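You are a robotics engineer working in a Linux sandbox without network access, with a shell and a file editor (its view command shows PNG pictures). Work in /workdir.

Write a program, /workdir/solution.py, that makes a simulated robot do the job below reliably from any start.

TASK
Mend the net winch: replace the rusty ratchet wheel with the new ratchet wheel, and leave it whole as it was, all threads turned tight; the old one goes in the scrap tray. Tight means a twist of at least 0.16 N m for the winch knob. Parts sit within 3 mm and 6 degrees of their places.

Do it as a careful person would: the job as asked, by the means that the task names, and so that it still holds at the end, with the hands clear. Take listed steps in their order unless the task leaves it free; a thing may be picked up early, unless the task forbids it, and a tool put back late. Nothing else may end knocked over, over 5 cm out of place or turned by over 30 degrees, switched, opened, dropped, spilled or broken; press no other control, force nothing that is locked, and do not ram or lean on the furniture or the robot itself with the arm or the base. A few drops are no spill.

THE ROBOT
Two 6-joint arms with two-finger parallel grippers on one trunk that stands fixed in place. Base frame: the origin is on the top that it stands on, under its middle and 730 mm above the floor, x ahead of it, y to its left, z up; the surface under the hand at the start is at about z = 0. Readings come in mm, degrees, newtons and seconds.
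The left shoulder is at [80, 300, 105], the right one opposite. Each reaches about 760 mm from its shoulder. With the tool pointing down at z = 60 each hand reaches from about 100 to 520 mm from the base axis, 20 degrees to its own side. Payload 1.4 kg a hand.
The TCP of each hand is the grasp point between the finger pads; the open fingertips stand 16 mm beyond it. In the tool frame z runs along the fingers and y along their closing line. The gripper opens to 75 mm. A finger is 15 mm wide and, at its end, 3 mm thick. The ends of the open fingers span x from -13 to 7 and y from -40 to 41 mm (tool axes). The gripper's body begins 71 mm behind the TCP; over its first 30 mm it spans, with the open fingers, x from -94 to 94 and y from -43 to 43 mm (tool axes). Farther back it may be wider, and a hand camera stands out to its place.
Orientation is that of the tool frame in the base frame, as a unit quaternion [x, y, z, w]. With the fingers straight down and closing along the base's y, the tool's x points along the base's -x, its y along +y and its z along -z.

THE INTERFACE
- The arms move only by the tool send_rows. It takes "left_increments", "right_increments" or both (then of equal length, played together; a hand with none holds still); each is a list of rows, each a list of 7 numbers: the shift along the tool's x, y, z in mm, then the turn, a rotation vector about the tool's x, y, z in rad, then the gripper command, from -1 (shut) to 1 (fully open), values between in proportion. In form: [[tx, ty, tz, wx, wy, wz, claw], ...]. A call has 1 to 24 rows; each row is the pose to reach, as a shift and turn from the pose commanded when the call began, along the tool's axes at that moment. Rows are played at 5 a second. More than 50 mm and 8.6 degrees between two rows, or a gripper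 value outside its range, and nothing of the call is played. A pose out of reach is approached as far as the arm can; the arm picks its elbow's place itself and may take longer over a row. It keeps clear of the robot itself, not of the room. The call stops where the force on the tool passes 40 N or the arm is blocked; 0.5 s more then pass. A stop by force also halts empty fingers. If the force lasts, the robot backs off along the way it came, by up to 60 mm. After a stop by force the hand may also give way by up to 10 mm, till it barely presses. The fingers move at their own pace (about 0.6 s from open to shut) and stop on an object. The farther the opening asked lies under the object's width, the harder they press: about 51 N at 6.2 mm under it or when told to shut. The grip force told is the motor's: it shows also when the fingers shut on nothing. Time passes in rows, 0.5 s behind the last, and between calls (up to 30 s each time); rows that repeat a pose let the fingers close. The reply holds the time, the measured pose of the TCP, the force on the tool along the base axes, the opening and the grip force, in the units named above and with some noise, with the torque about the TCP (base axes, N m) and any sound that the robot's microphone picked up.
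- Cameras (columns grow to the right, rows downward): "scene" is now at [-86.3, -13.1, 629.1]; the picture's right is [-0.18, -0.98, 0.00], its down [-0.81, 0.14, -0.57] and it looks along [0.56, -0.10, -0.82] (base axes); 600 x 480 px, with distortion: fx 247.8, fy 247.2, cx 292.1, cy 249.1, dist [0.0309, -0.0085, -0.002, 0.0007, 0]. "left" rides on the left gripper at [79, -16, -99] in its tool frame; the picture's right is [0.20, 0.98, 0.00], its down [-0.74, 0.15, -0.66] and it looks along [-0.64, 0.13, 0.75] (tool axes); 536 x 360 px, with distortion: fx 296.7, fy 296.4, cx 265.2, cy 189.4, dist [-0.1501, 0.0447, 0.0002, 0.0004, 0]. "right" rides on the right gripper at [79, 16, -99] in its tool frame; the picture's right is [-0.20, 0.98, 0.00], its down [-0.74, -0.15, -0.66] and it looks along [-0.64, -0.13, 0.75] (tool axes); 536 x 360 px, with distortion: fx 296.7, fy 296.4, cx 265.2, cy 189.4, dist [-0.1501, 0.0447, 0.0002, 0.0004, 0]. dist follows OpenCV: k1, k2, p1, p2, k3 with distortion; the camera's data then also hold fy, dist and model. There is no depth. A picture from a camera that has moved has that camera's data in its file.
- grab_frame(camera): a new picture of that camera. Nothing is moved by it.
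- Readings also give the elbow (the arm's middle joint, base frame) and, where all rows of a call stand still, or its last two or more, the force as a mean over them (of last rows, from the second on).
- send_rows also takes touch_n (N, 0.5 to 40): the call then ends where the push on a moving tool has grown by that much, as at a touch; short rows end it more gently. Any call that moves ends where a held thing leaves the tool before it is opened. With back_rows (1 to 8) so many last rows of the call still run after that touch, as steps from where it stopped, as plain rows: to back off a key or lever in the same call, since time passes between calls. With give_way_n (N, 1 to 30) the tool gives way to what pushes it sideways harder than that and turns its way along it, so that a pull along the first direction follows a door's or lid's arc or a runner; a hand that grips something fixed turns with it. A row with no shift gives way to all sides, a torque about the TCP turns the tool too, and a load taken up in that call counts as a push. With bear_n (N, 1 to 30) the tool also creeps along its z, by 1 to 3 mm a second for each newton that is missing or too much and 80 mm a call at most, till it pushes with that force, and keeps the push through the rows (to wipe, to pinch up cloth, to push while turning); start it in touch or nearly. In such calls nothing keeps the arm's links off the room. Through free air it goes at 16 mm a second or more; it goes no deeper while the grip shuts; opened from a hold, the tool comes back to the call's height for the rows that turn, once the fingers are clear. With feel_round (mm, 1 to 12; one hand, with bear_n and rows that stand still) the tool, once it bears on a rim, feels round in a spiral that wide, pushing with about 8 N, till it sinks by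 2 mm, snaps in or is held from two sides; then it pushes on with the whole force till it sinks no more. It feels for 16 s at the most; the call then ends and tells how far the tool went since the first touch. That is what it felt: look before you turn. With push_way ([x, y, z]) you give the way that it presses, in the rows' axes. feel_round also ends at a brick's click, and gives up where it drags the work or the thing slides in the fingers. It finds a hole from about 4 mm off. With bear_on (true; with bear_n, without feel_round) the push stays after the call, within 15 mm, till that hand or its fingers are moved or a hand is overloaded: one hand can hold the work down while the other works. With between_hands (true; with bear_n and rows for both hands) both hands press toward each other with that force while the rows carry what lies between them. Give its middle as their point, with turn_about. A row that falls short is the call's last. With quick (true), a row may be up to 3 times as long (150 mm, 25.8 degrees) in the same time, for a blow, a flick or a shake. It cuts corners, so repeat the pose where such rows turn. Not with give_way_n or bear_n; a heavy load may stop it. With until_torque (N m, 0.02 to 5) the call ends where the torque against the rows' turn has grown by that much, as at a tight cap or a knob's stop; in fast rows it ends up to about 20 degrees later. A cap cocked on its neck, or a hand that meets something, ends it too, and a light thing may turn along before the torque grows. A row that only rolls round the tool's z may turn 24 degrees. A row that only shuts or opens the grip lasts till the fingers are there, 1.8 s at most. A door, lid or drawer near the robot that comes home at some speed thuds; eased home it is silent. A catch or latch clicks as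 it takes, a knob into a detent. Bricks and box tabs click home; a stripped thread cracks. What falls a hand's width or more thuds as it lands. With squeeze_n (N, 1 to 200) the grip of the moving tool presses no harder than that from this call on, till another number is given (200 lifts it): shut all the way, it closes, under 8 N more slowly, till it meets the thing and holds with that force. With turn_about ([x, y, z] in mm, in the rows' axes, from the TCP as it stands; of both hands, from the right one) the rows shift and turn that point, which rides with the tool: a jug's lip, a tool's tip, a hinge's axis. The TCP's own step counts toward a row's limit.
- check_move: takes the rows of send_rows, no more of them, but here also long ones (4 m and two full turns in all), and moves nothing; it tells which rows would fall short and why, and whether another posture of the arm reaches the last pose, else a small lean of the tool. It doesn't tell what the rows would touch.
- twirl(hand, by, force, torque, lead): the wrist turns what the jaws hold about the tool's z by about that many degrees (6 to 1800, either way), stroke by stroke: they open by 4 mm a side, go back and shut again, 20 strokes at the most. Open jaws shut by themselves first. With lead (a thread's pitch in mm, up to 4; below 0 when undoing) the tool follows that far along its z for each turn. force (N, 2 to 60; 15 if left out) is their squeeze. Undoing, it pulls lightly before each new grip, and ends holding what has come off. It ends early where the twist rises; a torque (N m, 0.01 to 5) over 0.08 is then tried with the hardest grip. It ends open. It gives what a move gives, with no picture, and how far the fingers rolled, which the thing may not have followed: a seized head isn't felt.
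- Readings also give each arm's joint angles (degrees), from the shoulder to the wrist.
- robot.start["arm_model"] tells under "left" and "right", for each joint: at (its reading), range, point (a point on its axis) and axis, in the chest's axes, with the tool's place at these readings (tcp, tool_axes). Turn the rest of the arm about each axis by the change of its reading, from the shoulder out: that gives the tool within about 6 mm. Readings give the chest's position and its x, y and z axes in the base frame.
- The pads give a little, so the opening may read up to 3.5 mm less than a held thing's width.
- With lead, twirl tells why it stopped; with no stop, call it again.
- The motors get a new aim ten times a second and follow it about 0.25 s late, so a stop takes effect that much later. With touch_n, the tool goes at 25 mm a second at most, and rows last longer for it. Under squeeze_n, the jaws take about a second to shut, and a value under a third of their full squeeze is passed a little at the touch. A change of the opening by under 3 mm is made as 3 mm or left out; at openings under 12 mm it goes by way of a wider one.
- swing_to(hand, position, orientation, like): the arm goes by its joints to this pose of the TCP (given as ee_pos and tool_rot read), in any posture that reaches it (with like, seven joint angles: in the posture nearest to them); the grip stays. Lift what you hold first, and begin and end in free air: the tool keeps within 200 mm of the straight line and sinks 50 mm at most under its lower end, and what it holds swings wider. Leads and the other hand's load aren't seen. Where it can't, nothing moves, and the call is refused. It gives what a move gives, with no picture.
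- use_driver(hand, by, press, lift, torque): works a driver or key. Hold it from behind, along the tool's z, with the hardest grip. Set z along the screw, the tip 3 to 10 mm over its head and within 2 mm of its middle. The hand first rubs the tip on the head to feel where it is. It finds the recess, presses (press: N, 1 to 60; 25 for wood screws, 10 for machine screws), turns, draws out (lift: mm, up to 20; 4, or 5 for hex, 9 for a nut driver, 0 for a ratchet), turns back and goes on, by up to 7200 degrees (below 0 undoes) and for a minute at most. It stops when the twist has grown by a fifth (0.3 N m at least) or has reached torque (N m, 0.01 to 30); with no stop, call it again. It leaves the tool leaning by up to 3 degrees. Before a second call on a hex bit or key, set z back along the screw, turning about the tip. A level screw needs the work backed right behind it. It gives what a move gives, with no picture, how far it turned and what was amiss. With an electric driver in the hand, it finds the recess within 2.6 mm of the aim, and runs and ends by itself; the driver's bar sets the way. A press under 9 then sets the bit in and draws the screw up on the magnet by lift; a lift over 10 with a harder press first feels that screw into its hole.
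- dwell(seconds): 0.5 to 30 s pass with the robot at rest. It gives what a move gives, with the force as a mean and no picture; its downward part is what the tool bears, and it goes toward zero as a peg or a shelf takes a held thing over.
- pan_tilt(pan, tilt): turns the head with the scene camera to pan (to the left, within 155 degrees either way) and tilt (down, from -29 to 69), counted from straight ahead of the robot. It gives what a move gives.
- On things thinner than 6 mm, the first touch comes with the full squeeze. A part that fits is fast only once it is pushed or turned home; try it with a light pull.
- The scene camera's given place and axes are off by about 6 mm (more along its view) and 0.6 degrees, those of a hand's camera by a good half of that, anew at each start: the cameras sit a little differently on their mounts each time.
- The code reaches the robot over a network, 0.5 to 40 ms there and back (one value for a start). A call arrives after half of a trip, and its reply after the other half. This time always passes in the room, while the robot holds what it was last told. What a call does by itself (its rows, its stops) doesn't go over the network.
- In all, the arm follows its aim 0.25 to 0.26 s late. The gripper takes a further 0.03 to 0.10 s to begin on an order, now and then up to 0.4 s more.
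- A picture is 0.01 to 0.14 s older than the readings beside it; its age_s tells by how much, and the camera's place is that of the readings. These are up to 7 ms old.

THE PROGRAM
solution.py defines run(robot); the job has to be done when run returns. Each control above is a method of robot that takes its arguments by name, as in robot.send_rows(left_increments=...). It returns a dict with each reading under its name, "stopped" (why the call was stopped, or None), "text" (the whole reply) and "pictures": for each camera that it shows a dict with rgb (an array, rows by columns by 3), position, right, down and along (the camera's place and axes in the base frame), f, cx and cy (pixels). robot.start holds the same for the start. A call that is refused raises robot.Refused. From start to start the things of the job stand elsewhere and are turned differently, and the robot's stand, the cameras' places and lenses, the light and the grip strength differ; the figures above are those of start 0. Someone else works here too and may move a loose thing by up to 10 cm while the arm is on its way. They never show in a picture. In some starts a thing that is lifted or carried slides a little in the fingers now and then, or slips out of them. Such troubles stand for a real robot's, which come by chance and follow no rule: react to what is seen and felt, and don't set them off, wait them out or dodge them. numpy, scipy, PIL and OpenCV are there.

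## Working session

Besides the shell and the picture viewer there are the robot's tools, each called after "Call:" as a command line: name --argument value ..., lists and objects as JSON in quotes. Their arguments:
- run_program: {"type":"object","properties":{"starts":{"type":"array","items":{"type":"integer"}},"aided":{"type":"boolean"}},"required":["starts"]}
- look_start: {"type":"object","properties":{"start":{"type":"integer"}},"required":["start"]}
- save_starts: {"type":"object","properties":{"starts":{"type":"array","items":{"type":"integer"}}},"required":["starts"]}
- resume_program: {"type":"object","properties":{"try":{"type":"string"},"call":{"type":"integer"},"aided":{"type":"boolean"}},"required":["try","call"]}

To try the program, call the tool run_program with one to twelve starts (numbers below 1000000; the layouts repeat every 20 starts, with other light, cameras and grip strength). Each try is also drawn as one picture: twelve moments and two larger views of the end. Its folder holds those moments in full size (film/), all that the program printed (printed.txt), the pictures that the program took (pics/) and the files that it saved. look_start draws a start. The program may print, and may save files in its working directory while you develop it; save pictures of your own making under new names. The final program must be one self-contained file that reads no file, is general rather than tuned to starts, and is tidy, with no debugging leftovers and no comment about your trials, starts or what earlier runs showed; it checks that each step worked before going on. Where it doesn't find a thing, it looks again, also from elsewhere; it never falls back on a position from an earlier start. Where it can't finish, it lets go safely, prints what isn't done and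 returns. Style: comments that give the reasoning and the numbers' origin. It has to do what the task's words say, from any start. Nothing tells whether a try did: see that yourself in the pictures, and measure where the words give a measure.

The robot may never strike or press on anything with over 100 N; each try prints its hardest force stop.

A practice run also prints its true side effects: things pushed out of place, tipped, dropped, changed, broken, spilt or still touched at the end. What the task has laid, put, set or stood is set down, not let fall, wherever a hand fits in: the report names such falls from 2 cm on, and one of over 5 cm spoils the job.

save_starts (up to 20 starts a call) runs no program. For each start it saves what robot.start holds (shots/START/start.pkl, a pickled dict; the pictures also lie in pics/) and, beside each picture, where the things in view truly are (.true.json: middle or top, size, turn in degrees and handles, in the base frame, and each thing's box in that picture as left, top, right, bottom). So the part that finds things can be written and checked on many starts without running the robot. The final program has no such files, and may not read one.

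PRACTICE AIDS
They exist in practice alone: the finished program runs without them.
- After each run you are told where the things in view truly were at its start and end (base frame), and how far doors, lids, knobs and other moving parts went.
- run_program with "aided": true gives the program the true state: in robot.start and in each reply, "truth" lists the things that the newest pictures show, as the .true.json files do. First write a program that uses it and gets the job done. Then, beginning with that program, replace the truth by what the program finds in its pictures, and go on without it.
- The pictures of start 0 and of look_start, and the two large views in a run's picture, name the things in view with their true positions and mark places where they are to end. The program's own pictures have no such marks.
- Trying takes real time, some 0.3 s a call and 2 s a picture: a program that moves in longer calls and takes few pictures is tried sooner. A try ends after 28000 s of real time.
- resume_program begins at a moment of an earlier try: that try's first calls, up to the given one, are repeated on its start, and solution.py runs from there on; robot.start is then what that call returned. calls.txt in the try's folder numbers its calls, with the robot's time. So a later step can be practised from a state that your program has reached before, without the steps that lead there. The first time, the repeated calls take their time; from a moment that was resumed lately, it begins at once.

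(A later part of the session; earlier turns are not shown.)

```bash
cd /workdir && cat src/1_*.py src/2_*.py
```

```text
"""Mend the net winch: swap the rusty ratchet wheel for the new one.

The winch is a stack on an upright shaft: ratchet wheel, drum, crank, knob. The knob is unscrewed and
put aside, the drum is lifted off with the crank riding on it, the wheels are swapped, and all goes
back in reverse. The bores have 0.6 mm of play and the arms' readings are several millimetres off, so
models of the parts are fitted to the hand cameras' pictures before each grasp and each fit.
Lengths are in mm, angles in degrees, forces in N.
"""
from contextlib import suppress
from itertools import islice

import cv2
import numpy as np
from scipy.linalg import block_diag
from scipy.spatial import ConvexHull
from scipy.spatial.distance import cdist
from scipy.spatial.transform import Rotation

UP = np.array([0.0, 0.0, 1.0])


class Trouble(Exception):
    """A step did not work; the text says which."""


class Slipped(Trouble):
    """A part has left the fingers."""


class NoWay(Trouble):
    """No hand can get where it should; nothing has been touched."""


def unit(v):
    return v / np.maximum(np.linalg.norm(v, axis=-1, keepdims=True), 1e-9)


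def rotvec(w):
    return Rotation.from_rotvec(w).as_matrix()


def logrot(R):
    return Rotation.from_matrix(R).as_rotvec()


def rz(degrees):
    c, s = np.cos(np.radians(degrees)), np.sin(np.radians(degrees))
    return np.array([[c, -s, 0], [s, c, 0], [0, 0, 1]])


def ahead(degrees):
    return rz(degrees)[:, 0]


def heading(v):
    return np.degrees(np.arctan2(v[1], v[0]))


def wrap(degrees, period=360.0):
    return (degrees + period / 2) % period - period / 2


def lean_of(R):
    """Degrees by which a part's axis is off the vertical."""
    return np.degrees(np.arccos(np.clip(R[2, 2], -1, 1)))


def apart(a, b):
    """Level distance between points."""
    return np.linalg.norm((a - b)[..., :2], axis=-1)


def grid(*axes):
    return np.array(np.meshgrid(*axes)).reshape(len(axes), -1).T


def square(reach, step):
    """Level shifts on a grid round zero."""
    axis = np.arange(-(reach // step), reach // step + 1) * step
    return grid(axis, axis, [0.0])


def doubt(mm, degrees):
    """Covariance of a pose from the expected size of its errors, single numbers or one per axis."""
    return np.diag(np.r_[np.ones(3) * mm, np.ones(3) * np.radians(degrees)] ** 2)


class Pose:
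    """A place and axes, in the base frame or riding on another pose."""

    def __init__(self, p=(0, 0, 0), R=np.eye(3), parent=None):
        self.p, self.R, self.parent = np.array(p, float), np.array(R, float), parent

    def world(self):
        if self.parent is None:
            return self.p, self.R
        p, R = self.parent.world()
        return p + R @ self.p, R @ self.R

    def chain(self):
        return [self] + (self.parent.chain() if self.parent else [])

    def ride_on(self, parent):
        """Change the parent and stay in place."""
        p, R = self.world()
        origin, axes = parent.world() if parent else (np.zeros(3), np.eye(3))
        self.p, self.R, self.parent = (p - origin) @ axes, axes.T @ R, parent


# ---------------------------------------------------------------- solids, and fitting them to pictures

# Typical picture colours. Only the direction of the step between two of them is used, so light and
# colour cast matter little. Bare steel mirrors its surroundings and has no colour to expect.
COLOURS = dict(blue=(58, 82, 135), board=(112, 124, 122), wood=(205, 165, 115), rust=(112, 74, 58),
               black=(45, 45, 45), strap=(165, 163, 150), red=(185, 45, 38), finger=(56, 54, 52),
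               screw=(95, 95, 95), brass=(120, 100, 50), bright=(150, 150, 152), steel=None)

# A solid tells where rays hit it, and gives points on the edges that an eye may see: each with the
# edge's direction and the outward side. Its weight is the trust in those edges; 0 only hides others.


def along(a, b, step):
    m = max(1, int(np.linalg.norm(b - a) / step))
    return a + np.outer((np.arange(m) + 0.5) / m, b - a), np.tile(unit(b - a), (m, 1))


def nonzero(x):
    return np.where(np.abs(x) < 1e-9, 1e-9, x)


class Round:
    """An upright cylinder, or with r1 a cone; rims tells whether its lower and upper rim show."""

    def __init__(self, r, z0, z1, colour, at=(0, 0), r1=None, weight=1.0, rims=(1, 1)):
        self.r0, self.r1, self.z0, self.z1 = r, r if r1 is None else r1, z0, z1
        self.colour, self.at, self.weight, self.rims = colour, np.array([*at, 0.0]), weight, rims
        self.slope = (self.r1 - self.r0) / (z1 - z0)
        self.centre = self.at + [0, 0, (z0 + z1) / 2]
        self.size = np.hypot(max(self.r0, self.r1), (z1 - z0) / 2)

    def hit(self, o, d):
        o, k = o - self.at, self.slope
        r = self.r0 + k * (o[2] - self.z0)
        a = d[:, 0] ** 2 + d[:, 1] ** 2 - (k * d[:, 2]) ** 2
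        b = d[:, :2] @ o[:2] - r * k * d[:, 2]
        disc = b * b - a * (o[:2] @ o[:2] - r * r)
        t = (-b - np.sqrt(np.maximum(disc, 0))) / nonzero(a)
        z = o[2] + t * d[:, 2]
        best = np.where((disc > 0) & (t > 0) & (z >= self.z0) & (z <= self.z1), t, np.inf)
        for z, r in ((self.z0, self.r0), (self.z1, self.r1)):
            t = (z - o[2]) / nonzero(d[:, 2])
            inside = (t > 0) & (np.linalg.norm(o[:2] + t[:, None] * d[:, :2], axis=1) <= r)
            best = np.where(inside, np.minimum(t, best), best)
        return best

    def edges(self, eye, step):
        out, e, k = [], eye - self.at, self.slope
        for z, r, shows in zip((self.z0, self.z1), (self.r0, self.r1), self.rims):
            if shows:
                a = np.linspace(0, 2 * np.pi, max(12, int(2 * np.pi * r / step)), endpoint=False)
                n = np.c_[np.cos(a), np.sin(a), 0 * a]
                out.append((self.at + r * n + z * UP, np.cross(UP, n), n))
        c = (self.r0 + k * (e[2] - self.z0)) / max(np.hypot(e[0], e[1]), 1e-6)
        if self.z1 - self.z0 > 2.5 and abs(c) < 1:
            for side in (-1, 1):
                n = ahead(heading(e) + side * np.degrees(np.arccos(c)))
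                P, T = along(self.at + self.r0 * n + self.z0 * UP, self.at + self.r1 * n + self.z1 * UP, step)
                out.append((P, T, np.tile(n, (len(P), 1))))
        return out


class Prism:
    """An upright prism on an anticlockwise outline; with a fillet its edges show only in outline."""

    def __init__(self, corners, z0, z1, colour, weight=1.0, fillet=0.0, rims=(1, 1)):
        self.a = np.array(corners, float)
        self.e = np.roll(self.a, -1, 0) - self.a
        self.n = unit(np.c_[self.e[:, 1], -self.e[:, 0], 0 * self.e[:, 0]])
        self.z0, self.z1, self.colour, self.weight, self.fillet, self.rims = z0, z1, colour, weight, fillet, rims
        self.centre = np.r_[self.a.mean(0), (z0 + z1) / 2]
        self.size = np.hypot(np.linalg.norm(self.a - self.centre[:2], axis=1).max(), (z1 - z0) / 2)

    def hit(self, o, d):
        rel = self.a - o[:2]
        den = nonzero(np.outer(d[:, 0], self.e[:, 1]) - np.outer(d[:, 1], self.e[:, 0]))
        t = (rel[:, 0] * self.e[:, 1] - rel[:, 1] * self.e[:, 0]) / den
        u = (np.outer(d[:, 1], rel[:, 0]) - np.outer(d[:, 0], rel[:, 1])) / den
        crosses = (u >= 0) & (u < 1)
        z = o[2] + t * d[:, 2:]
        best = np.where(crosses & (t > 0) & (z >= self.z0) & (z <= self.z1), t, np.inf).min(1)
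        for z in (self.z0, self.z1):
            tz = (z - o[2]) / nonzero(d[:, 2])
            inside = (tz > 0) & ((crosses & (t > tz[:, None])).sum(1) % 2 == 1)
            best = np.where(inside, np.minimum(tz, best), best)
        return best

    def edges(self, eye, step):
        out = []
        for i, (a, e, n) in enumerate(zip(self.a, self.e, self.n)):
            facing = (eye[:2] - a) @ n[:2] > 0
            for z, up, shows in zip((self.z0, self.z1), (-1, 1), self.rims):
                outline = facing != ((eye[2] - z) * up > 0)
                if shows and (outline or facing and not self.fillet):
                    P, T = along(np.r_[a, z], np.r_[a + e, z], step)
                    if self.fillet:
                        m = unit(np.cross(T, P - eye))
                        P = P + self.fillet * (m * np.sign(m @ (n + up * UP))[:, None] - n - up * UP)
                    out.append((P, T, np.tile(n, (len(P), 1))))
            if self.z1 - self.z0 > 4 and not self.fillet:
                P, T = along(np.r_[a, self.z0], np.r_[a, self.z1], step)
                out.append((P, T, np.tile(unit(n + self.n[i - 1]), (len(P), 1))))
        return out


class Hull:
    """The convex hull of some corners, of which only the outline shows; a hollow one is open at the top."""

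    def __init__(self, corners, colour, hollow=False):
        self.v, self.colour, self.weight, self.hollow = np.array(corners, float), colour, 1.0, hollow
        self.hull = ConvexHull(self.v)
        self.centre = self.v.mean(0)
        self.size = np.linalg.norm(self.v - self.centre, axis=1).max()

    def hit(self, o, d):
        eq = self.hull.equations
        den = nonzero(d @ eq[:, :3].T)
        t = -(eq[:, :3] @ o + eq[:, 3]) / den
        near, far = np.where(den < 0, t, -np.inf).max(1), np.where(den > 0, t, np.inf).min(1)
        into = self.hollow & (o[2] + near * d[:, 2] > self.v[:, 2].max() - 0.01)
        return np.where((near < far) & (near > 0), np.where(into, far - 2, near), np.inf)  # walls 2 mm thick

    def edges(self, eye, step):
        eq, out = self.hull.equations, []
        seen = eq[:, :3] @ eye + eq[:, 3] > 0
        for i in np.flatnonzero(seen):
            for k, j in enumerate(self.hull.neighbors[i]):
                if not seen[j]:
                    P, T = along(*self.v[np.delete(self.hull.simplices[i], k)], step)
                    out.append((P, T, np.tile(unit(eq[i, :3] + eq[j, :3]), (len(P), 1))))
        return out


class Body:
    def __init__(self, solids, pose, name=''):
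        self.solids, self.pose, self.name = solids, pose, name

    def at(self):
        return self.pose.world()[0]

    def yaw(self):
        return heading(self.pose.world()[1][:, 0])


def cast(bodies, eye, d):
    """Distance along each ray to the first solid, and that solid's number."""
    best, which, k = np.full(len(d), np.inf), np.full(len(d), -1), 0
    for body in bodies:
        p, R = body.pose.world()
        o, local = (eye - p) @ R, d @ R
        for s in body.solids:
            c = s.centre - o
            near = np.flatnonzero(c @ c - np.maximum(local @ c, 0) ** 2 <= s.size ** 2)
            if len(near):
                t = s.hit(o, local[near])
                closer = t < best[near]
                best[near[closer]], which[near[closer]] = t[closer], k
            k += 1
    return best, which


def camera_pose(pic):
    axes = np.c_[pic['right'], pic['down'], pic['along']]
    return Pose(pic['position'], Rotation.from_matrix(axes).as_matrix())


class View:
    """A picture and the pose of its camera."""

    def __init__(self, pic, pose):
        self.pic, self.pose, self.f = pic, pose, pic['f']
        self.rgb = cv2.GaussianBlur(pic['rgb'].astype(np.float32), (0, 0), 0.6)
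        self.h, self.w = self.rgb.shape[:2]

    def eye(self):
        return self.pose.world()[0]

    def project(self, X):
        p, R = self.pose.world()
        c = (X - p) @ R
        z = np.maximum(c[..., 2], 1e-3)
        x, y = np.clip(c[..., 0] / z, -2, 2), np.clip(c[..., 1] / z, -2, 2)
        k1, k2, p1, p2, k3 = self.pic.get('dist', np.zeros(5))
        r2 = x * x + y * y
        g = 1 + r2 * (k1 + r2 * (k2 + r2 * k3))
        u, v = x * g + 2 * p1 * x * y + p2 * (r2 + 2 * x * x), y * g + p1 * (r2 + 2 * y * y) + 2 * p2 * x * y
        return np.stack([self.pic['cx'] + self.f * u, self.pic['cy'] + self.pic.get('fy', self.f) * v], -1)

    def inside(self, uv, margin=3):
        return np.all((uv >= margin) & (uv < np.array([self.w, self.h]) - margin), axis=-1)

    def sample(self, uv):
        flat = uv.reshape(len(uv), -1, 2).astype(np.float32)
        colours = cv2.remap(self.rgb, flat, None, cv2.INTER_LINEAR, borderMode=cv2.BORDER_REPLICATE)
        return colours.reshape(*uv.shape[:-1], 3)


def tone(logstep):
    """A step in log colour with most of its brightness taken out, since shadows change that."""
    return logstep - 0.6 * logstep.mean(-1, keepdims=True)


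class Edges:
    """The points of a body's edges that a view can see, some px pixels apart."""

    def __init__(self, view, body, scene, px=4.0):
        self.view, self.body = view, body
        eye, (p, R) = view.eye(), body.pose.world()
        local = (eye - p) @ R
        solids = [s for b in scene for s in b.solids]
        first = sum(len(b.solids) for b in scene[:scene.index(body)])
        pieces = [(*e, np.full(len(e[0]), first + k)) for k, s in enumerate(body.solids) if s.weight
                  for e in s.edges(local, px * np.linalg.norm(local - s.centre) / view.f)]
        P, T, N, own = (np.concatenate(x) for x in zip(*pieces))
        keep = view.inside(view.project(P @ R.T + p))
        P, T, N, own = P[keep], T[keep], N[keep], own[keep]
        X = P @ R.T + p
        dist = np.linalg.norm(X - eye, axis=1)
        across = np.cross(T @ R.T, unit(X - eye))
        M = unit(across) * (dist / view.f)[:, None]  # one pixel across the edge
        # Three rays a point: is it hidden, and what lies on either side of it?
        t, which = cast(scene, eye, unit(np.vstack([X + 0.3 * N @ R.T, X + 1.5 * M, X - 1.5 * M]) - eye))
        _, plus, minus = which.reshape(3, -1)
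        keep = (t[:len(X)] > dist - 1.2) & ((plus == own) | (minus == own)) & (np.linalg.norm(across, axis=1) > 0.25)
        logs = np.log(np.array([COLOURS[s.colour] or (np.nan,) * 3 for s in solids] + [(np.nan,) * 3]) + 10.0)
        step = tone(logs[plus] - logs[minus])
        size = np.linalg.norm(step, axis=1)
        # Between like colours an edge shows only on bare metal, whose faces catch the light differently.
        keep &= ~(size < 0.1) | np.array([s.colour in ('steel', 'bright', 'rust') for s in solids])[own]
        self.known, self.step = (size >= 0.1)[keep], np.nan_to_num(unit(step))[keep]
        self.weight = (np.array([s.weight for s in solids])[own] * np.where(size < 0.1, 0.5, 1))[keep]
        self.P, self.T, self.M = P[keep], T[keep], (M @ R)[keep]

    def placed(self):
        p, R = self.body.pose.world()
        return self.P @ R.T + p, self.M @ R.T, self.T @ R.T

    def strength(self, step, colour):
        """How well colour steps (per pixel, across the edge) match the expected ones: 0 to 1."""
        g = tone(step / (colour + 10))
        size = np.linalg.norm(g, axis=-1) + 1e-6
        match = np.maximum((g * self.step[:, None]).sum(-1), 0) / size
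        # Steps of 3.5 % a pixel stand clear of the cameras' grain.
        return size ** 2 / (size ** 2 + 0.035 ** 2) * np.where(self.known[:, None], match ** 2, 0.6)

    def measure(self, reach):
        """Look so many pixels across every edge point for the three likeliest colour steps."""
        X, M, T = self.placed()
        uv = self.view.project(X)
        across, lengthwise = self.view.project(X + M) - uv, unit(self.view.project(X + 0.1 * T) - uv)
        s = np.arange(-reach - 1.5, reach + 1.6, 0.5)
        at = uv[:, None] + s[:, None] * across[:, None]
        profile = sum(self.view.sample(at + k * lengthwise[:, None]) for k in (-1.3, 0, 1.3)) / 3
        step = (profile[:, 4:] + profile[:, 3:-1] - profile[:, 1:-3] - profile[:, :-4]) / 3
        score = self.strength(step, profile[:, 2:-2]) * self.view.inside(at[:, 2:-2], 1)
        size = np.linalg.norm(step, axis=-1)
        a, b, c = size[:, :-2], size[:, 1:-1], size[:, 2:]
        score = score[:, 1:-1] * ((b > a) & (b >= c))
        where = s[3:-3] + 0.25 * (a - c) / np.minimum(a - 2 * b + c, -1e-6)  # the top of a parabola
        top = np.argsort(-score, axis=1)[:, :3]
        self.score = np.take_along_axis(score, top, 1)
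        self.where = np.where(self.score > 0, np.take_along_axis(where, top, 1), 0)
        p, R = self.view.pose.world()
        self.X0, self.M0 = (X - p) @ R, M @ R / (M * M).sum(1, keepdims=True)

    def offsets(self):
        """Pixels from the model's edges, as the poses now stand, to the steps found; points; pixels per mm."""
        p, R = self.view.pose.world()
        X = self.placed()[0]
        c = (X - p) @ R
        depth = np.linalg.norm(c, axis=1) / np.linalg.norm(self.X0, axis=1)
        return self.where - (((c - self.X0) * self.M0).sum(1) / depth)[:, None], X, self.M0 @ R.T / depth[:, None]

    def support(self):
        """For each point, how surely the picture has its edge within a pixel."""
        return (self.score * np.exp(-0.5 * self.offsets()[0] ** 2)).max(1)


def fit(targets, scene, free, reaches=(8, 5, 3), expected=None):
    """Move the free poses till the edges of the targets [(view, body)] lie on the pictures' colour steps.

    free gives each pose's covariance round where it is expected (by default where it stands).
    Returns the edges and the poses' covariances after the fit.
    """
    poses = list(free)
    expected = [(expected or {}).get(q, (q.p, q.R)) for q in poses]
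    prior = np.linalg.inv(block_diag(*free.values()))
    for reach in reaches:
        sets = [e for e in (Edges(view, body, scene) for view, body in targets) if len(e.P)]
        for e in sets:
            e.measure(reach)
        # Gauss-Newton; each point leans on the steps near it, and ever nearer ones as the fit closes in.
        for width in np.geomspace(reach / 2, max(reach / 4.5, 0.7), 6):
            H = prior.copy()
            g = prior @ np.concatenate([np.r_[p - q.p, logrot(R @ q.R.T)] for q, (p, R) in zip(poses, expected)])
            for e in sets:
                r, X, M = e.offsets()
                w = e.score * np.exp(-0.5 * (r / width) ** 2)
                w = w / (w.sum(1, keepdims=True) + 0.25) * e.weight[:, None] / (2.0 * width) ** 2
                J = np.zeros((len(X), len(poses), 6))
                for sign, chain in ((1, e.body.pose.chain()), (-1, e.view.pose.chain())):
                    for q in filter(free.__contains__, chain):
                        axes = q.parent.world()[1] if q.parent else np.eye(3)
                        J[:, poses.index(q)] += sign * np.c_[M @ axes, np.cross(X - q.world()[0], M) @ axes]
                J = J.reshape(len(X), -1)
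                H += J.T @ (J * w.sum(1)[:, None])
                g += J.T @ (w * r).sum(1)
            for q, d in zip(poses, np.linalg.solve(H, g).reshape(-1, 6)):
                q.p, q.R = q.p + d[:3], rotvec(d[3:]) @ q.R
    C = np.linalg.inv(H)
    return sets, {q: C[6 * k:6 * k + 6, 6 * k:6 * k + 6] for k, q in enumerate(poses)}


def support(sets, *bodies):
    """Mean support of those bodies' edges; a body that is barely in view gets little."""
    found = [e.support() for e in sets if e.body in bodies]
    return sum(s.sum() for s in found) / max(sum(len(s) for s in found), 25)


def search(view, bodies, scene, shifts, px=6.0, width=1.5):
    """For each shift of the bodies, how well their edges meet colour steps that wide in pixels."""
    total, weight = np.zeros(len(shifts)), 1e-9
    for e in (Edges(view, body, scene, px) for body in bodies):
        if len(e.P):
            X, M, _ = e.placed()
            a, b = (view.project((X + side * width * M)[:, None] + shifts) for side in (-1, 1))
            ca, cb = view.sample(a), view.sample(b)
            total += e.weight @ (e.strength((cb - ca) / 3, (ca + cb) / 2) * view.inside(a))
            weight += e.weight.sum()
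    return total / weight
```

```bash
cd /workdir && cat src/3_*.py src/4_*.py
```

```text
# ---------------------------------------------------------------- the things of the job

# All sizes were measured by fitting these shapes to pictures from several sides.
BOARD_TOP, TRAY_FLOOR = 11.0, 4.0
SHOULDER, SHAFT_TOP = 115.0, 131.0  # the shaft is threaded between these heights
TIP = np.array([0.5, 0.0, 16.0])  # between the fingertips, in the tool frame


def rect(x0, x1, y0, y1):
    return [(x0, y0), (x1, y0), (x1, y1), (x0, y1)]


def plate_shape():
    """Origin under the shaft, x towards the pawl: plate, feet, screws, pawl and shaft."""
    pawl = [(52.5, -35.4), (65.5, -36.4), (66.7, 1.4), (59.5, 12.8)]
    return [Prism(rect(-60, 100, -50, 50), 21, 26.4, 'blue', fillet=1.5, rims=(0, 1)),
            *[Prism(rect(-58, 98, y - 6, y + 6), BOARD_TOP, 21, 'blue', weight=0) for y in (-42, 42)],
            *[Round(4.7, 26.4, 27.3, 'screw', (x, y), rims=(0, 1)) for x in (-50, 90) for y in (-40, 40)],
            Prism(pawl, 40.5, 40.8, 'bright', weight=0.5, rims=(0, 1)),
            Round(5.0, 26.4, SHAFT_TOP, 'steel')]


def tray_shape():
    corners = [rz(90 * k) @ ((half - 11) * np.array([1, 1, 0]) + 11 * ahead(a)) + z * UP
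               for half, z in ((61.2, 0), (62.5, 28)) for k in range(4) for a in (0, 30, 60, 90)]
    return [Hull(corners, 'red', hollow=True)]


def wheel_shape(disc, hub):
    """Sixteen saw teeth, the square hub and the dark mouth of its bore."""
    teeth = [r * ahead(22.5 * k + 1.2)[:2] for k in range(16) for r in (34.5, 40.0)]
    return [Prism(teeth, 0, 6, disc), Prism(rect(-10.5, 10.5, -10.5, 10.5), 6, 20.8, hub),
            Round(5.6, 20.8, 20.9, 'black', rims=(0, 1))]


def drum_shape():
    return [Round(27.5, 0, 6, 'black'), Round(26.85, 6, 49.7, 'strap', rims=(1, 0)), Round(27.5, 49.7, 54.4, 'black')]


def crank_shape():
    arm = [(20, -9), *[(83.5, 0) + 9 * ahead(a)[:2] for a in range(-90, 91, 30)], (20, 9)]
    return [Round(22.9, 0, 20, 'steel'), Prism(arm, 0, 4.6, 'steel'),
            Round(5.5, 4.6, 29.4, 'red', (83.5, 0), 10.6, rims=(1, 0)),
            Round(10.6, 29.4, 41.4, 'red', (83.5, 0), 9.05, rims=(0, 1))]


def knob_shape():
    return [Round(17.45, 1.2, 13.9, 'black'), Round(6.8, 13.9, 14.1, 'brass', rims=(0, 1))]


# Sections of the two finger wedges: tool z, then x of the near and far side, y of the inner and outer.
FINGERS = (((16.0, 7.0, -5.0, -0.6, 2.9), (-8.6, 7.1, -25.9, 0.9, 7.0),
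            (-52.3, 7.4, -62.9, 3.5, 25.4), (-61, 7.4, -70.3, 4.0, 25.8)),
           ((16.8, 5.9, -6.5, 0.1, 3.4), (-5.7, 5.6, -24.6, 0.4, 7.0),
            (-46.9, 4.9, -57.9, 1.0, 24.0), (-61, 4.7, -69.2, 1.2, 24.7)))


def hand_shape(opening, mirror):
    """Rail and motor, which only hide things, and the fingers; the left hand mirrors the right."""
    solids = [Prism(rect(-50, 12, -95, 95), -85, -61, 'finger', weight=0),
              Round(36, -190, -85, 'finger', (-12, 0), weight=0)]
    for sections, way in zip(FINGERS, (mirror, -mirror)):
        rings = [[(x, way * (opening / 2 + y), z) for x in (near, far) for y in (inner, outer)]
                 for z, near, far, inner, outer in sections]
        solids += [Hull(rings[0] + rings[1], 'finger'), Hull(rings[1] + rings[2] + rings[3], 'finger')]
    return solids


def hand_balls(opening, mirror):
    """Balls (x, y, z, radius) that wrap the fingers, the rail, the motor and the camera."""
    fingers = [(x, side * (opening / 2 + y), z, r) for side in (-1, 1)
               for x, y, z, r in ((0, 1, 11, 8), (-7, 3, -5, 16), (-18, 7, -28, 25), (-45, 12, -55, 26))]
    rail = [(-15, y, -78, 30) for y in (-72, -36, 0, 36, 72)]
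    return np.array(fingers + rail + [(-8, 0, -125, 42), (-8, 0, -180, 45), (86, 16 * mirror, -104, 30)])


class Part(Body):
    """A thing that can be moved, with what the job needs to know of it.

    seat: height of its foot on the shaft.   bore: height of its bore's mouth above its foot.
    width: across the grip.   low: height of the fingers' lowest corner above its foot.
    depth: how far above the fingertips the pads should bear.   tilts: of the tool, best first.
    period: the turn after which it looks the same, 0 if it is round.
    weight, centre: what the arm has to carry, and where; measured from the arm's sag.
    """

    def __init__(self, name, solids, radius, period, seat=0.0, bore=0.0, width=0.0, low=0.0, depth=0.0, tilts=(),
                 weight=0.0, centre=(0, 0, 0)):
        super().__init__(solids, Pose(), name)
        self.radius, self.period, self.seat, self.bore = radius, period, seat, bore
        self.width, self.low, self.depth, self.tilts = width, low, depth, tilts
        self.weight, self.centre = weight, np.array(centre, float)
        self.place = None  # None while not found, else 'winch', 'hand' or 'loose'
        # Points on its edges as seen from above, for keeping clear of it.
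        self.points = np.vstack([e[0] for s in solids for e in s.edges(np.array([1.0, 2.0, 5000.0]), 14)])

    def cloud(self):
        p, R = self.pose.world()
        return self.points @ R.T + p


# ---------------------------------------------------------------- the arms

JOINTS = [0, 1, 3, 4, 5, 6]  # of the seven readings, the third is a dummy
# Measured on free moves: degrees by which each joint trails its aim, and N mm it takes per radian of that.
FRICTION = np.array([0.35, 0.65, 0.7, 0.75, 0.5, 0.55])
STIFFNESS = np.array([80.0, 80, 80, 10, 10, 10]) * 1000
# Expected errors of the readings: the joints' zeros, their bending (degrees per 100 mm of lever), a shift
# of the whole arm against the bench as the scene camera saw it, and a shift of the tool on the wrist.
ERRORS = np.array([1.5, 1.2, 1.5, 4, 2.5, 2.5, 0, 0.1, 0.15, 0.5, 0.5, 0, 9, 9, 5, 1.5, 1.5, 2])
# What may change from look to look through the joints' play.
DRIFT = np.array([0.08, 0.1, 0.1, 0.25, 0.25, 0.25, 0, 0, 0, 0, 0, 0, 0.3, 0.3, 0.3, 0, 0, 0])


def pointing(yaw, tilt):
    """Tool axes with the fingers tilted outward along a heading and closing level."""
    return rz(yaw) @ rotvec([0, np.radians(180 - tilt), 0])


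class Kinematics:
    """The arm as its readings have it."""

    def __init__(self, start, side):
        model = {key: np.array(value) for key, value in start['arm_model'][side].items()}
        chest, axes = np.array(start['chest position']), np.array(start['chest axes'])
        self.at, self.limits = model['at'][JOINTS], model['range'][JOINTS]
        self.points, self.axes = chest + model['point'][JOINTS] @ axes, unit(model['axis'][JOINTS] @ axes)
        self.tcp, self.R = chest + model['tcp'] @ axes, Rotation.from_matrix((model['tool_axes'] @ axes).T).as_matrix()

    def chain(self, q):
        """A point on each joint's axis, those axes, and the tool's place and axes."""
        R, t, points, axes = np.eye(3), np.zeros(3), [], []
        for point, axis, turn in zip(self.points, self.axes, rotvec(self.axes * np.radians(q - self.at)[:, None])):
            points.append(R @ point + t)
            axes.append(R @ axis)
            t, R = t + R @ (point - turn @ point), R @ turn
        return np.array(points), np.array(axes), R @ self.tcp + t, R @ self.R

    def forward(self, q):
        """Tool place, tool axes and the Jacobian (per radian)."""
        points, axes, p, R = self.chain(q)
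        return p, R, np.vstack([np.cross(axes, p - points).T, axes.T])

    def inverse(self, p, R, q):
        """Joint angles near q for a tool pose, and the Jacobian there; None if there are none."""
        scale = np.array([1, 1, 1, 200, 200, 200])
        for _ in range(20):
            p1, R1, J = self.forward(q)
            error, A = scale * np.r_[p - p1, logrot(R @ R1.T)], scale[:, None] * J
            if np.linalg.norm(error) < 0.02:
                return q, J
            step = np.linalg.solve(A.T @ A + 4 * np.eye(6), A.T @ error)
            q = q + np.degrees(step * min(1, 0.5 / np.abs(step).max()))
        return None

    def margin(self, q):
        return min((q - self.limits[:, 0]).min(), (self.limits[:, 1] - q).min())


class Hand:
    """An arm, moved by joint aims. Poses given to it are true ones: a Kalman filter learns from each look
    how the readings err, and the aims lead by the joints' friction and by the sag under a load."""

    def __init__(self, robot, side):
        self.robot, self.side, self.mirror = robot, side, 1 if side == 'right' else -1
        self.kin = Kinematics(robot.start, side)
        self.errors, self.looks = np.zeros(len(ERRORS)), 0
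        self.sag, self.drag, self.way = np.zeros(6), FRICTION.copy(), np.zeros(6)
        self.claw, self.load, self.tool = 1.0, None, Pose()
        self.read(robot.start)
        self.aim, self.home = self.q.copy(), self.q.copy()
        # Degrees at the joints come with only millimetres at the fingertips: a shift of the arm offsets them.
        mix = np.eye(len(ERRORS))
        mix[12:15, :12] = -self.sensitivity()[:3, :12]
        self.unsure = mix @ np.diag(ERRORS ** 2) @ mix.T
        self.camera = camera_pose(robot.start['pictures'][side])
        self.camera.ride_on(self.tool)
        self.told_mount, self.told_axes = self.camera.p, self.camera.R
        self.view = View(robot.start['pictures'][side], self.camera)
        self.find_camera(self.view)

    def find_camera(self, view):
        """The camera sits some millimetres off its told place; the outline of the fingers shows by how much."""
        steps = np.arange(-12, 12.1, 1.5)
        shifts = grid(steps, steps, 1.4 * steps)
        scores = search(view, [self.body], [self.body], shifts @ self.camera.world()[1].T, px=10)
        self.camera.p = self.camera.p - self.camera.R @ shifts[scores.argmax()]
        fit([(view, self.body)], [self.body], {self.camera: doubt(5, 0.2)}, reaches=(6, 4, 3))

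    def true_pose(self, q):
        e = self.errors
        lever = self.kin.forward(q + e[:6])[2][2] / 100
        p, R, J = self.kin.forward(q + e[:6] + e[6:12] * lever)
        return p + e[12:15] + R @ e[15:], R, J

    def solve(self, tip, R, near=None, margin=3.0):
        """Joint readings that truly put the fingertips there, so many degrees from their ends; or None."""
        e = self.errors
        if near is None:
            roll = wrap(self.bearing(tip) - heading(R[:, 1]) + 90)
            near = self.home + [self.mirror * self.bearing(tip), -20, 30, -20, 0, self.mirror * roll]
        found = self.kin.inverse(tip - R @ (TIP + e[15:]) - e[12:15], R, near + e[:6])
        if found is not None:
            q = found[0] - e[:6] - e[6:12] * found[1][2] / 100
            if self.kin.margin(q) >= margin:
                return q
        return None

    def read(self, reply):
        self.opening, self.torque = reply[self.side + '_opening'], np.array(reply[self.side + '_wrist_torque'])
        self.force, self.q = np.array(reply[self.side + '_force']), np.array(reply[self.side + '_joint angles'])[JOINTS]
        self.body = Body(hand_shape(self.opening, self.mirror), self.tool)
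        self.refine(np.array(reply[self.side + '_ee_pos']), Rotation.from_quat(reply[self.side + '_tool_rot']).as_matrix())

    def refine(self, p, R):
        """The tool's pose is told more finely than the joint angles."""
        exact = self.kin.inverse(p, R, self.q)
        self.q = self.q if exact is None else exact[0]
        self.update()

    def update(self):
        self.tool.p, self.tool.R, self.J = self.true_pose(self.q)

    def sensitivity(self):
        """How the true tool pose changes with each of the errors."""
        J = np.radians(self.J)
        return np.hstack([J, J * self.J[2] / 100, np.eye(6, 3), np.eye(6, 3) @ self.tool.R])

    def before_look(self):
        """Covariance of the tool's pose as it is known without the coming picture."""
        self.unsure = self.unsure + np.diag(DRIFT ** 2)
        H = self.sensitivity()
        return H @ self.unsure @ H.T

    def after_look(self, covariance):
        """Learn from the tool pose that a fit has left behind."""
        p, R, H = self.tool.p, self.tool.R, self.sensitivity()
        before = H @ self.unsure @ H.T
        gain = self.unsure @ H.T @ np.linalg.inv(before)
        for _ in range(3):
            p1, R1, _ = self.true_pose(self.q)
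            self.errors = self.errors + gain @ np.r_[p - p1, logrot(R @ R1.T)]
        self.unsure = self.unsure - gain @ (before - covariance) @ gain.T
        self.looks += 1

    def links(self):
        """Upper arm and forearm as rods, which hide things from the cameras."""
        points, rods = self.kin.chain(self.q)[0], []
        for a, b, radius in ((points[0] * [1, 1, 0], points[1], 50), (points[1], points[2], 42),
                             (points[2], points[3], 62), (points[3], points[5], 45)):
            z = unit(b - a)
            x = unit(np.cross(z, [0.3, 1, 0.2]))
            rod = Round(radius, -20, np.linalg.norm(b - a) + 30, 'steel', weight=0)
            rods.append(Body([rod], Pose(a, np.c_[x, np.cross(z, x), z])))
        return rods

    def balls(self, q, load=np.zeros((0, 4))):
        """Middles and radii of balls round the hand, its load and the forearm at these joint readings."""
        p, R, _ = self.true_pose(q)
        balls = np.vstack([hand_balls(self.opening if len(load) else 75, self.mirror), load])
        joints = self.kin.chain(q)[0]
        return np.vstack([balls[:, :3] @ R.T + p, np.linspace(joints[2], joints[3], 4)]), np.r_[balls[:, 3], [55] * 4]

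    def distance(self, p):
        return apart(p, self.kin.points[0])

    def bearing(self, p):
        return heading(p - self.kin.points[0])

    def tip(self):
        return self.tool.p + self.tool.R @ TIP

    def carrying_to(self, p, yaw):
        """Fingertip place and tool axes that stand the load upright with its foot at p."""
        R = rz(yaw) @ self.load.pose.R.T
        return p + R @ (TIP - self.load.pose.p), R

    def line(self, *stops, pace=25.0, start=None):
        """Joint path on straight lines through the stops (fingertip place, tool axes), pace mm a row."""
        path = [self.q if start is None else start]
        p0, R0, _ = self.true_pose(path[0])
        p0 = p0 + R0 @ TIP
        for p1, R1 in stops:
            w = logrot(R0.T @ R1)
            n = int(max(np.linalg.norm(p1 - p0) / pace, np.degrees(np.linalg.norm(w)) / min(7.0, pace / 2))) + 1
            for k in np.arange(1, n + 1) / n:
                path.append(self.solve(p0 + k * (p1 - p0), R0 @ rotvec(k * w), path[-1], margin=0))
                if path[-1] is None:
                    raise Trouble(f'the {self.side} hand cannot reach {np.round(p1)}')
            p0, R0 = p1, R1
        return path[1:]

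    def rows(self, steps):
        p0, R0, _ = self.kin.forward(self.aim)
        poses = [(*self.kin.forward(q)[:2], claw) for q, claw in steps]
        return {self.side + '_increments': [np.r_[(p - p0) @ R0, logrot(R0.T @ R), c].tolist() for p, R, c in poses]}

    def allows(self, path):
        """Whether the robot would follow this path without meeting itself."""
        some = path[::-(len(path) // 24 + 1)][::-1]
        try:
            return 'short' not in self.robot.check_move(**self.rows([(q, self.claw) for q in some]))['text']
        except self.robot.Refused:
            return False

    def split(self, a, b, limit):
        """The step between two postures, halved till each piece is within that share of a row's limits."""
        (p0, R0, _), (p1, R1, _) = self.kin.forward(a), self.kin.forward(b)
        if max(np.linalg.norm(p1 - p0) / 50, np.degrees(np.linalg.norm(logrot(R0.T @ R1))) / 8.6) < limit:
            return [b]
        return self.split(a, (a + b) / 2, limit) + self.split((a + b) / 2, b, limit)

    def send(self, aims, claws=None, **options):
        """Play joint aims as rows; False if the robot stopped them or fell short."""
        limit, steps, last = 2.97 if options.get('quick') else 0.99, [], self.aim
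        for aim, claw in zip(aims, claws or [self.claw] * len(aims)):
            aim = np.clip(aim, self.kin.limits[:, 0] + 0.3, self.kin.limits[:, 1] - 0.3)
            steps += [(q, claw) for q in self.split(last, aim, limit)]
            last = aim
        for first in range(0, len(steps), 24):
            reply = self.robot.send_rows(**self.rows(steps[first:first + 24]), **options)
            self.aim, self.claw = steps[first:first + 24][-1]
            self.read(reply)
            if reply['stopped'] or any('out of reach' in key for key in reply):
                self.anchor()
                return False
        return True

    def anchor(self):
        """Rows count from the commanded pose, which a call that ends early leaves unknown: command one outright."""
        self.aim, self.way = self.q + self.strain(self.q, (0, 0, 0)), np.zeros(6)
        p, R, _ = self.kin.forward(self.aim)
        try:
            self.read(self.robot.swing_to(hand=self.side, position=p.tolist(), like=np.insert(self.aim, 2, 0).tolist(),
                                          orientation=Rotation.from_matrix(R).as_quat().tolist()))
        except self.robot.Refused:
            self.aim = self.q.copy()

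    def strain(self, q, push):
        """Degrees by which the aims must lie beyond q to carry the load and push with that force."""
        _, R, J = self.kin.forward(q + self.errors[:6])
        wrench = np.r_[push, np.cross(R @ TIP, push)].astype(float)
        if self.holds():
            lift, pose = self.load.weight * UP, self.load.pose
            wrench += np.r_[lift, np.cross(R @ (pose.p + pose.R @ self.load.centre), lift)]
        return self.sag + np.degrees(J.T @ wrench / STIFFNESS)

    def lead(self, path, push=(0, 0, 0), start=None):
        """Aims that run ahead of the path by each joint's friction."""
        aims, turned = [], self.q if start is None else start
        for q in path:
            moved = np.abs(q - turned) > 0.1
            self.way, turned = np.where(moved, np.sign(q - turned), self.way), np.where(moved, q, turned)
            aims.append(q + self.strain(q, push) + self.way * self.drag)
        return aims

    def follow(self, path, free=True, push=(0, 0, 0), **options):
        """Run along a joint path. In free air, what it misses the end by trims the sag and the friction."""
        before, aims = self.q, self.lead(path, push)
        done = self.send(aims + aims[-1:], **options)
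        if done and free:
            miss = np.clip(path[-1] - self.q, -1.5, 1.5) * (np.abs(self.q - before) > 0.4)
            self.sag = self.sag + 0.35 * miss
            self.drag = np.clip(self.drag + 0.15 * self.way * miss, 0.5 * FRICTION, 2 * FRICTION)
        return done

    def move(self, *stops, pace=25.0, **options):
        return self.follow(self.line(*stops, pace=pace), **options)

    def nudge(self, tip, R, point=TIP, height=1.0):
        """One small step that brings a point of the tool closer to where that pose has it.

        A joint that starts to move jumps by some 0.15 degrees, so of all choices of joints to move
        the one is taken that is likely to end best; height is the weight of an error in height.
        """
        p, R1, J = self.true_pose(self.q)
        J[:3] += np.cross(J[3:].T, R1 @ point).T
        scale = np.array([1, 1, height, 30, 30, 25])
        error = scale * np.r_[tip + R @ (point - TIP) - p - R1 @ point, logrot(R @ R1.T)]
        J, choices = np.radians(J) * scale[:, None], []
        for use in grid(*[(False, True)] * 6)[1:]:
            step = np.zeros(6)
            step[use] = np.linalg.lstsq(J[:, use], error, rcond=None)[0]
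            choices.append((np.sum((error - J @ step) ** 2) + np.sum((0.15 * J[:, use]) ** 2), step))
        step = min(choices, key=lambda choice: choice[0])[1]
        way = np.sign(step)
        fresh = self.q + step + self.strain(self.q, (0, 0, 0)) + way * self.drag
        further = np.where(way == self.way, self.aim + 0.7 * step, fresh)
        aim = np.where(way == 0, self.aim, way * np.maximum(way * fresh, way * further))
        self.way = np.where(way == 0, self.way, way)
        self.send([aim, aim])

    def relax(self, claw=None):
        """Aim at where the arm is, so that it neither pushes nor springs away; then work the fingers."""
        self.way, aim = np.zeros(6), self.q + self.strain(self.q, (0, 0, 0))
        self.send([aim] * 3, [self.claw, self.claw, self.claw if claw is None else claw])

    def holds(self):
        return self.load and self.opening > self.load.width - 4

    def check_hold(self):
        if self.load and not self.holds():
            raise Slipped(f'the {self.load.name} has slipped from the {self.side} hand')

    def shut(self):
        self.send([self.aim] * 2, [-1.0] * 2)

    def picture(self):
        pic = self.robot.grab_frame(camera=self.side)['pictures'][self.side]
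        told = camera_pose(pic)  # newer than the last readings: the arm creeps on a little
        R = told.R @ self.told_axes.T
        self.refine(told.p - R @ self.told_mount, R)
        self.view = View(pic, self.camera)
        return self.view


def claw_for(opening):
    return float(np.clip(opening / 37.5 - 1, -1, 1))
```

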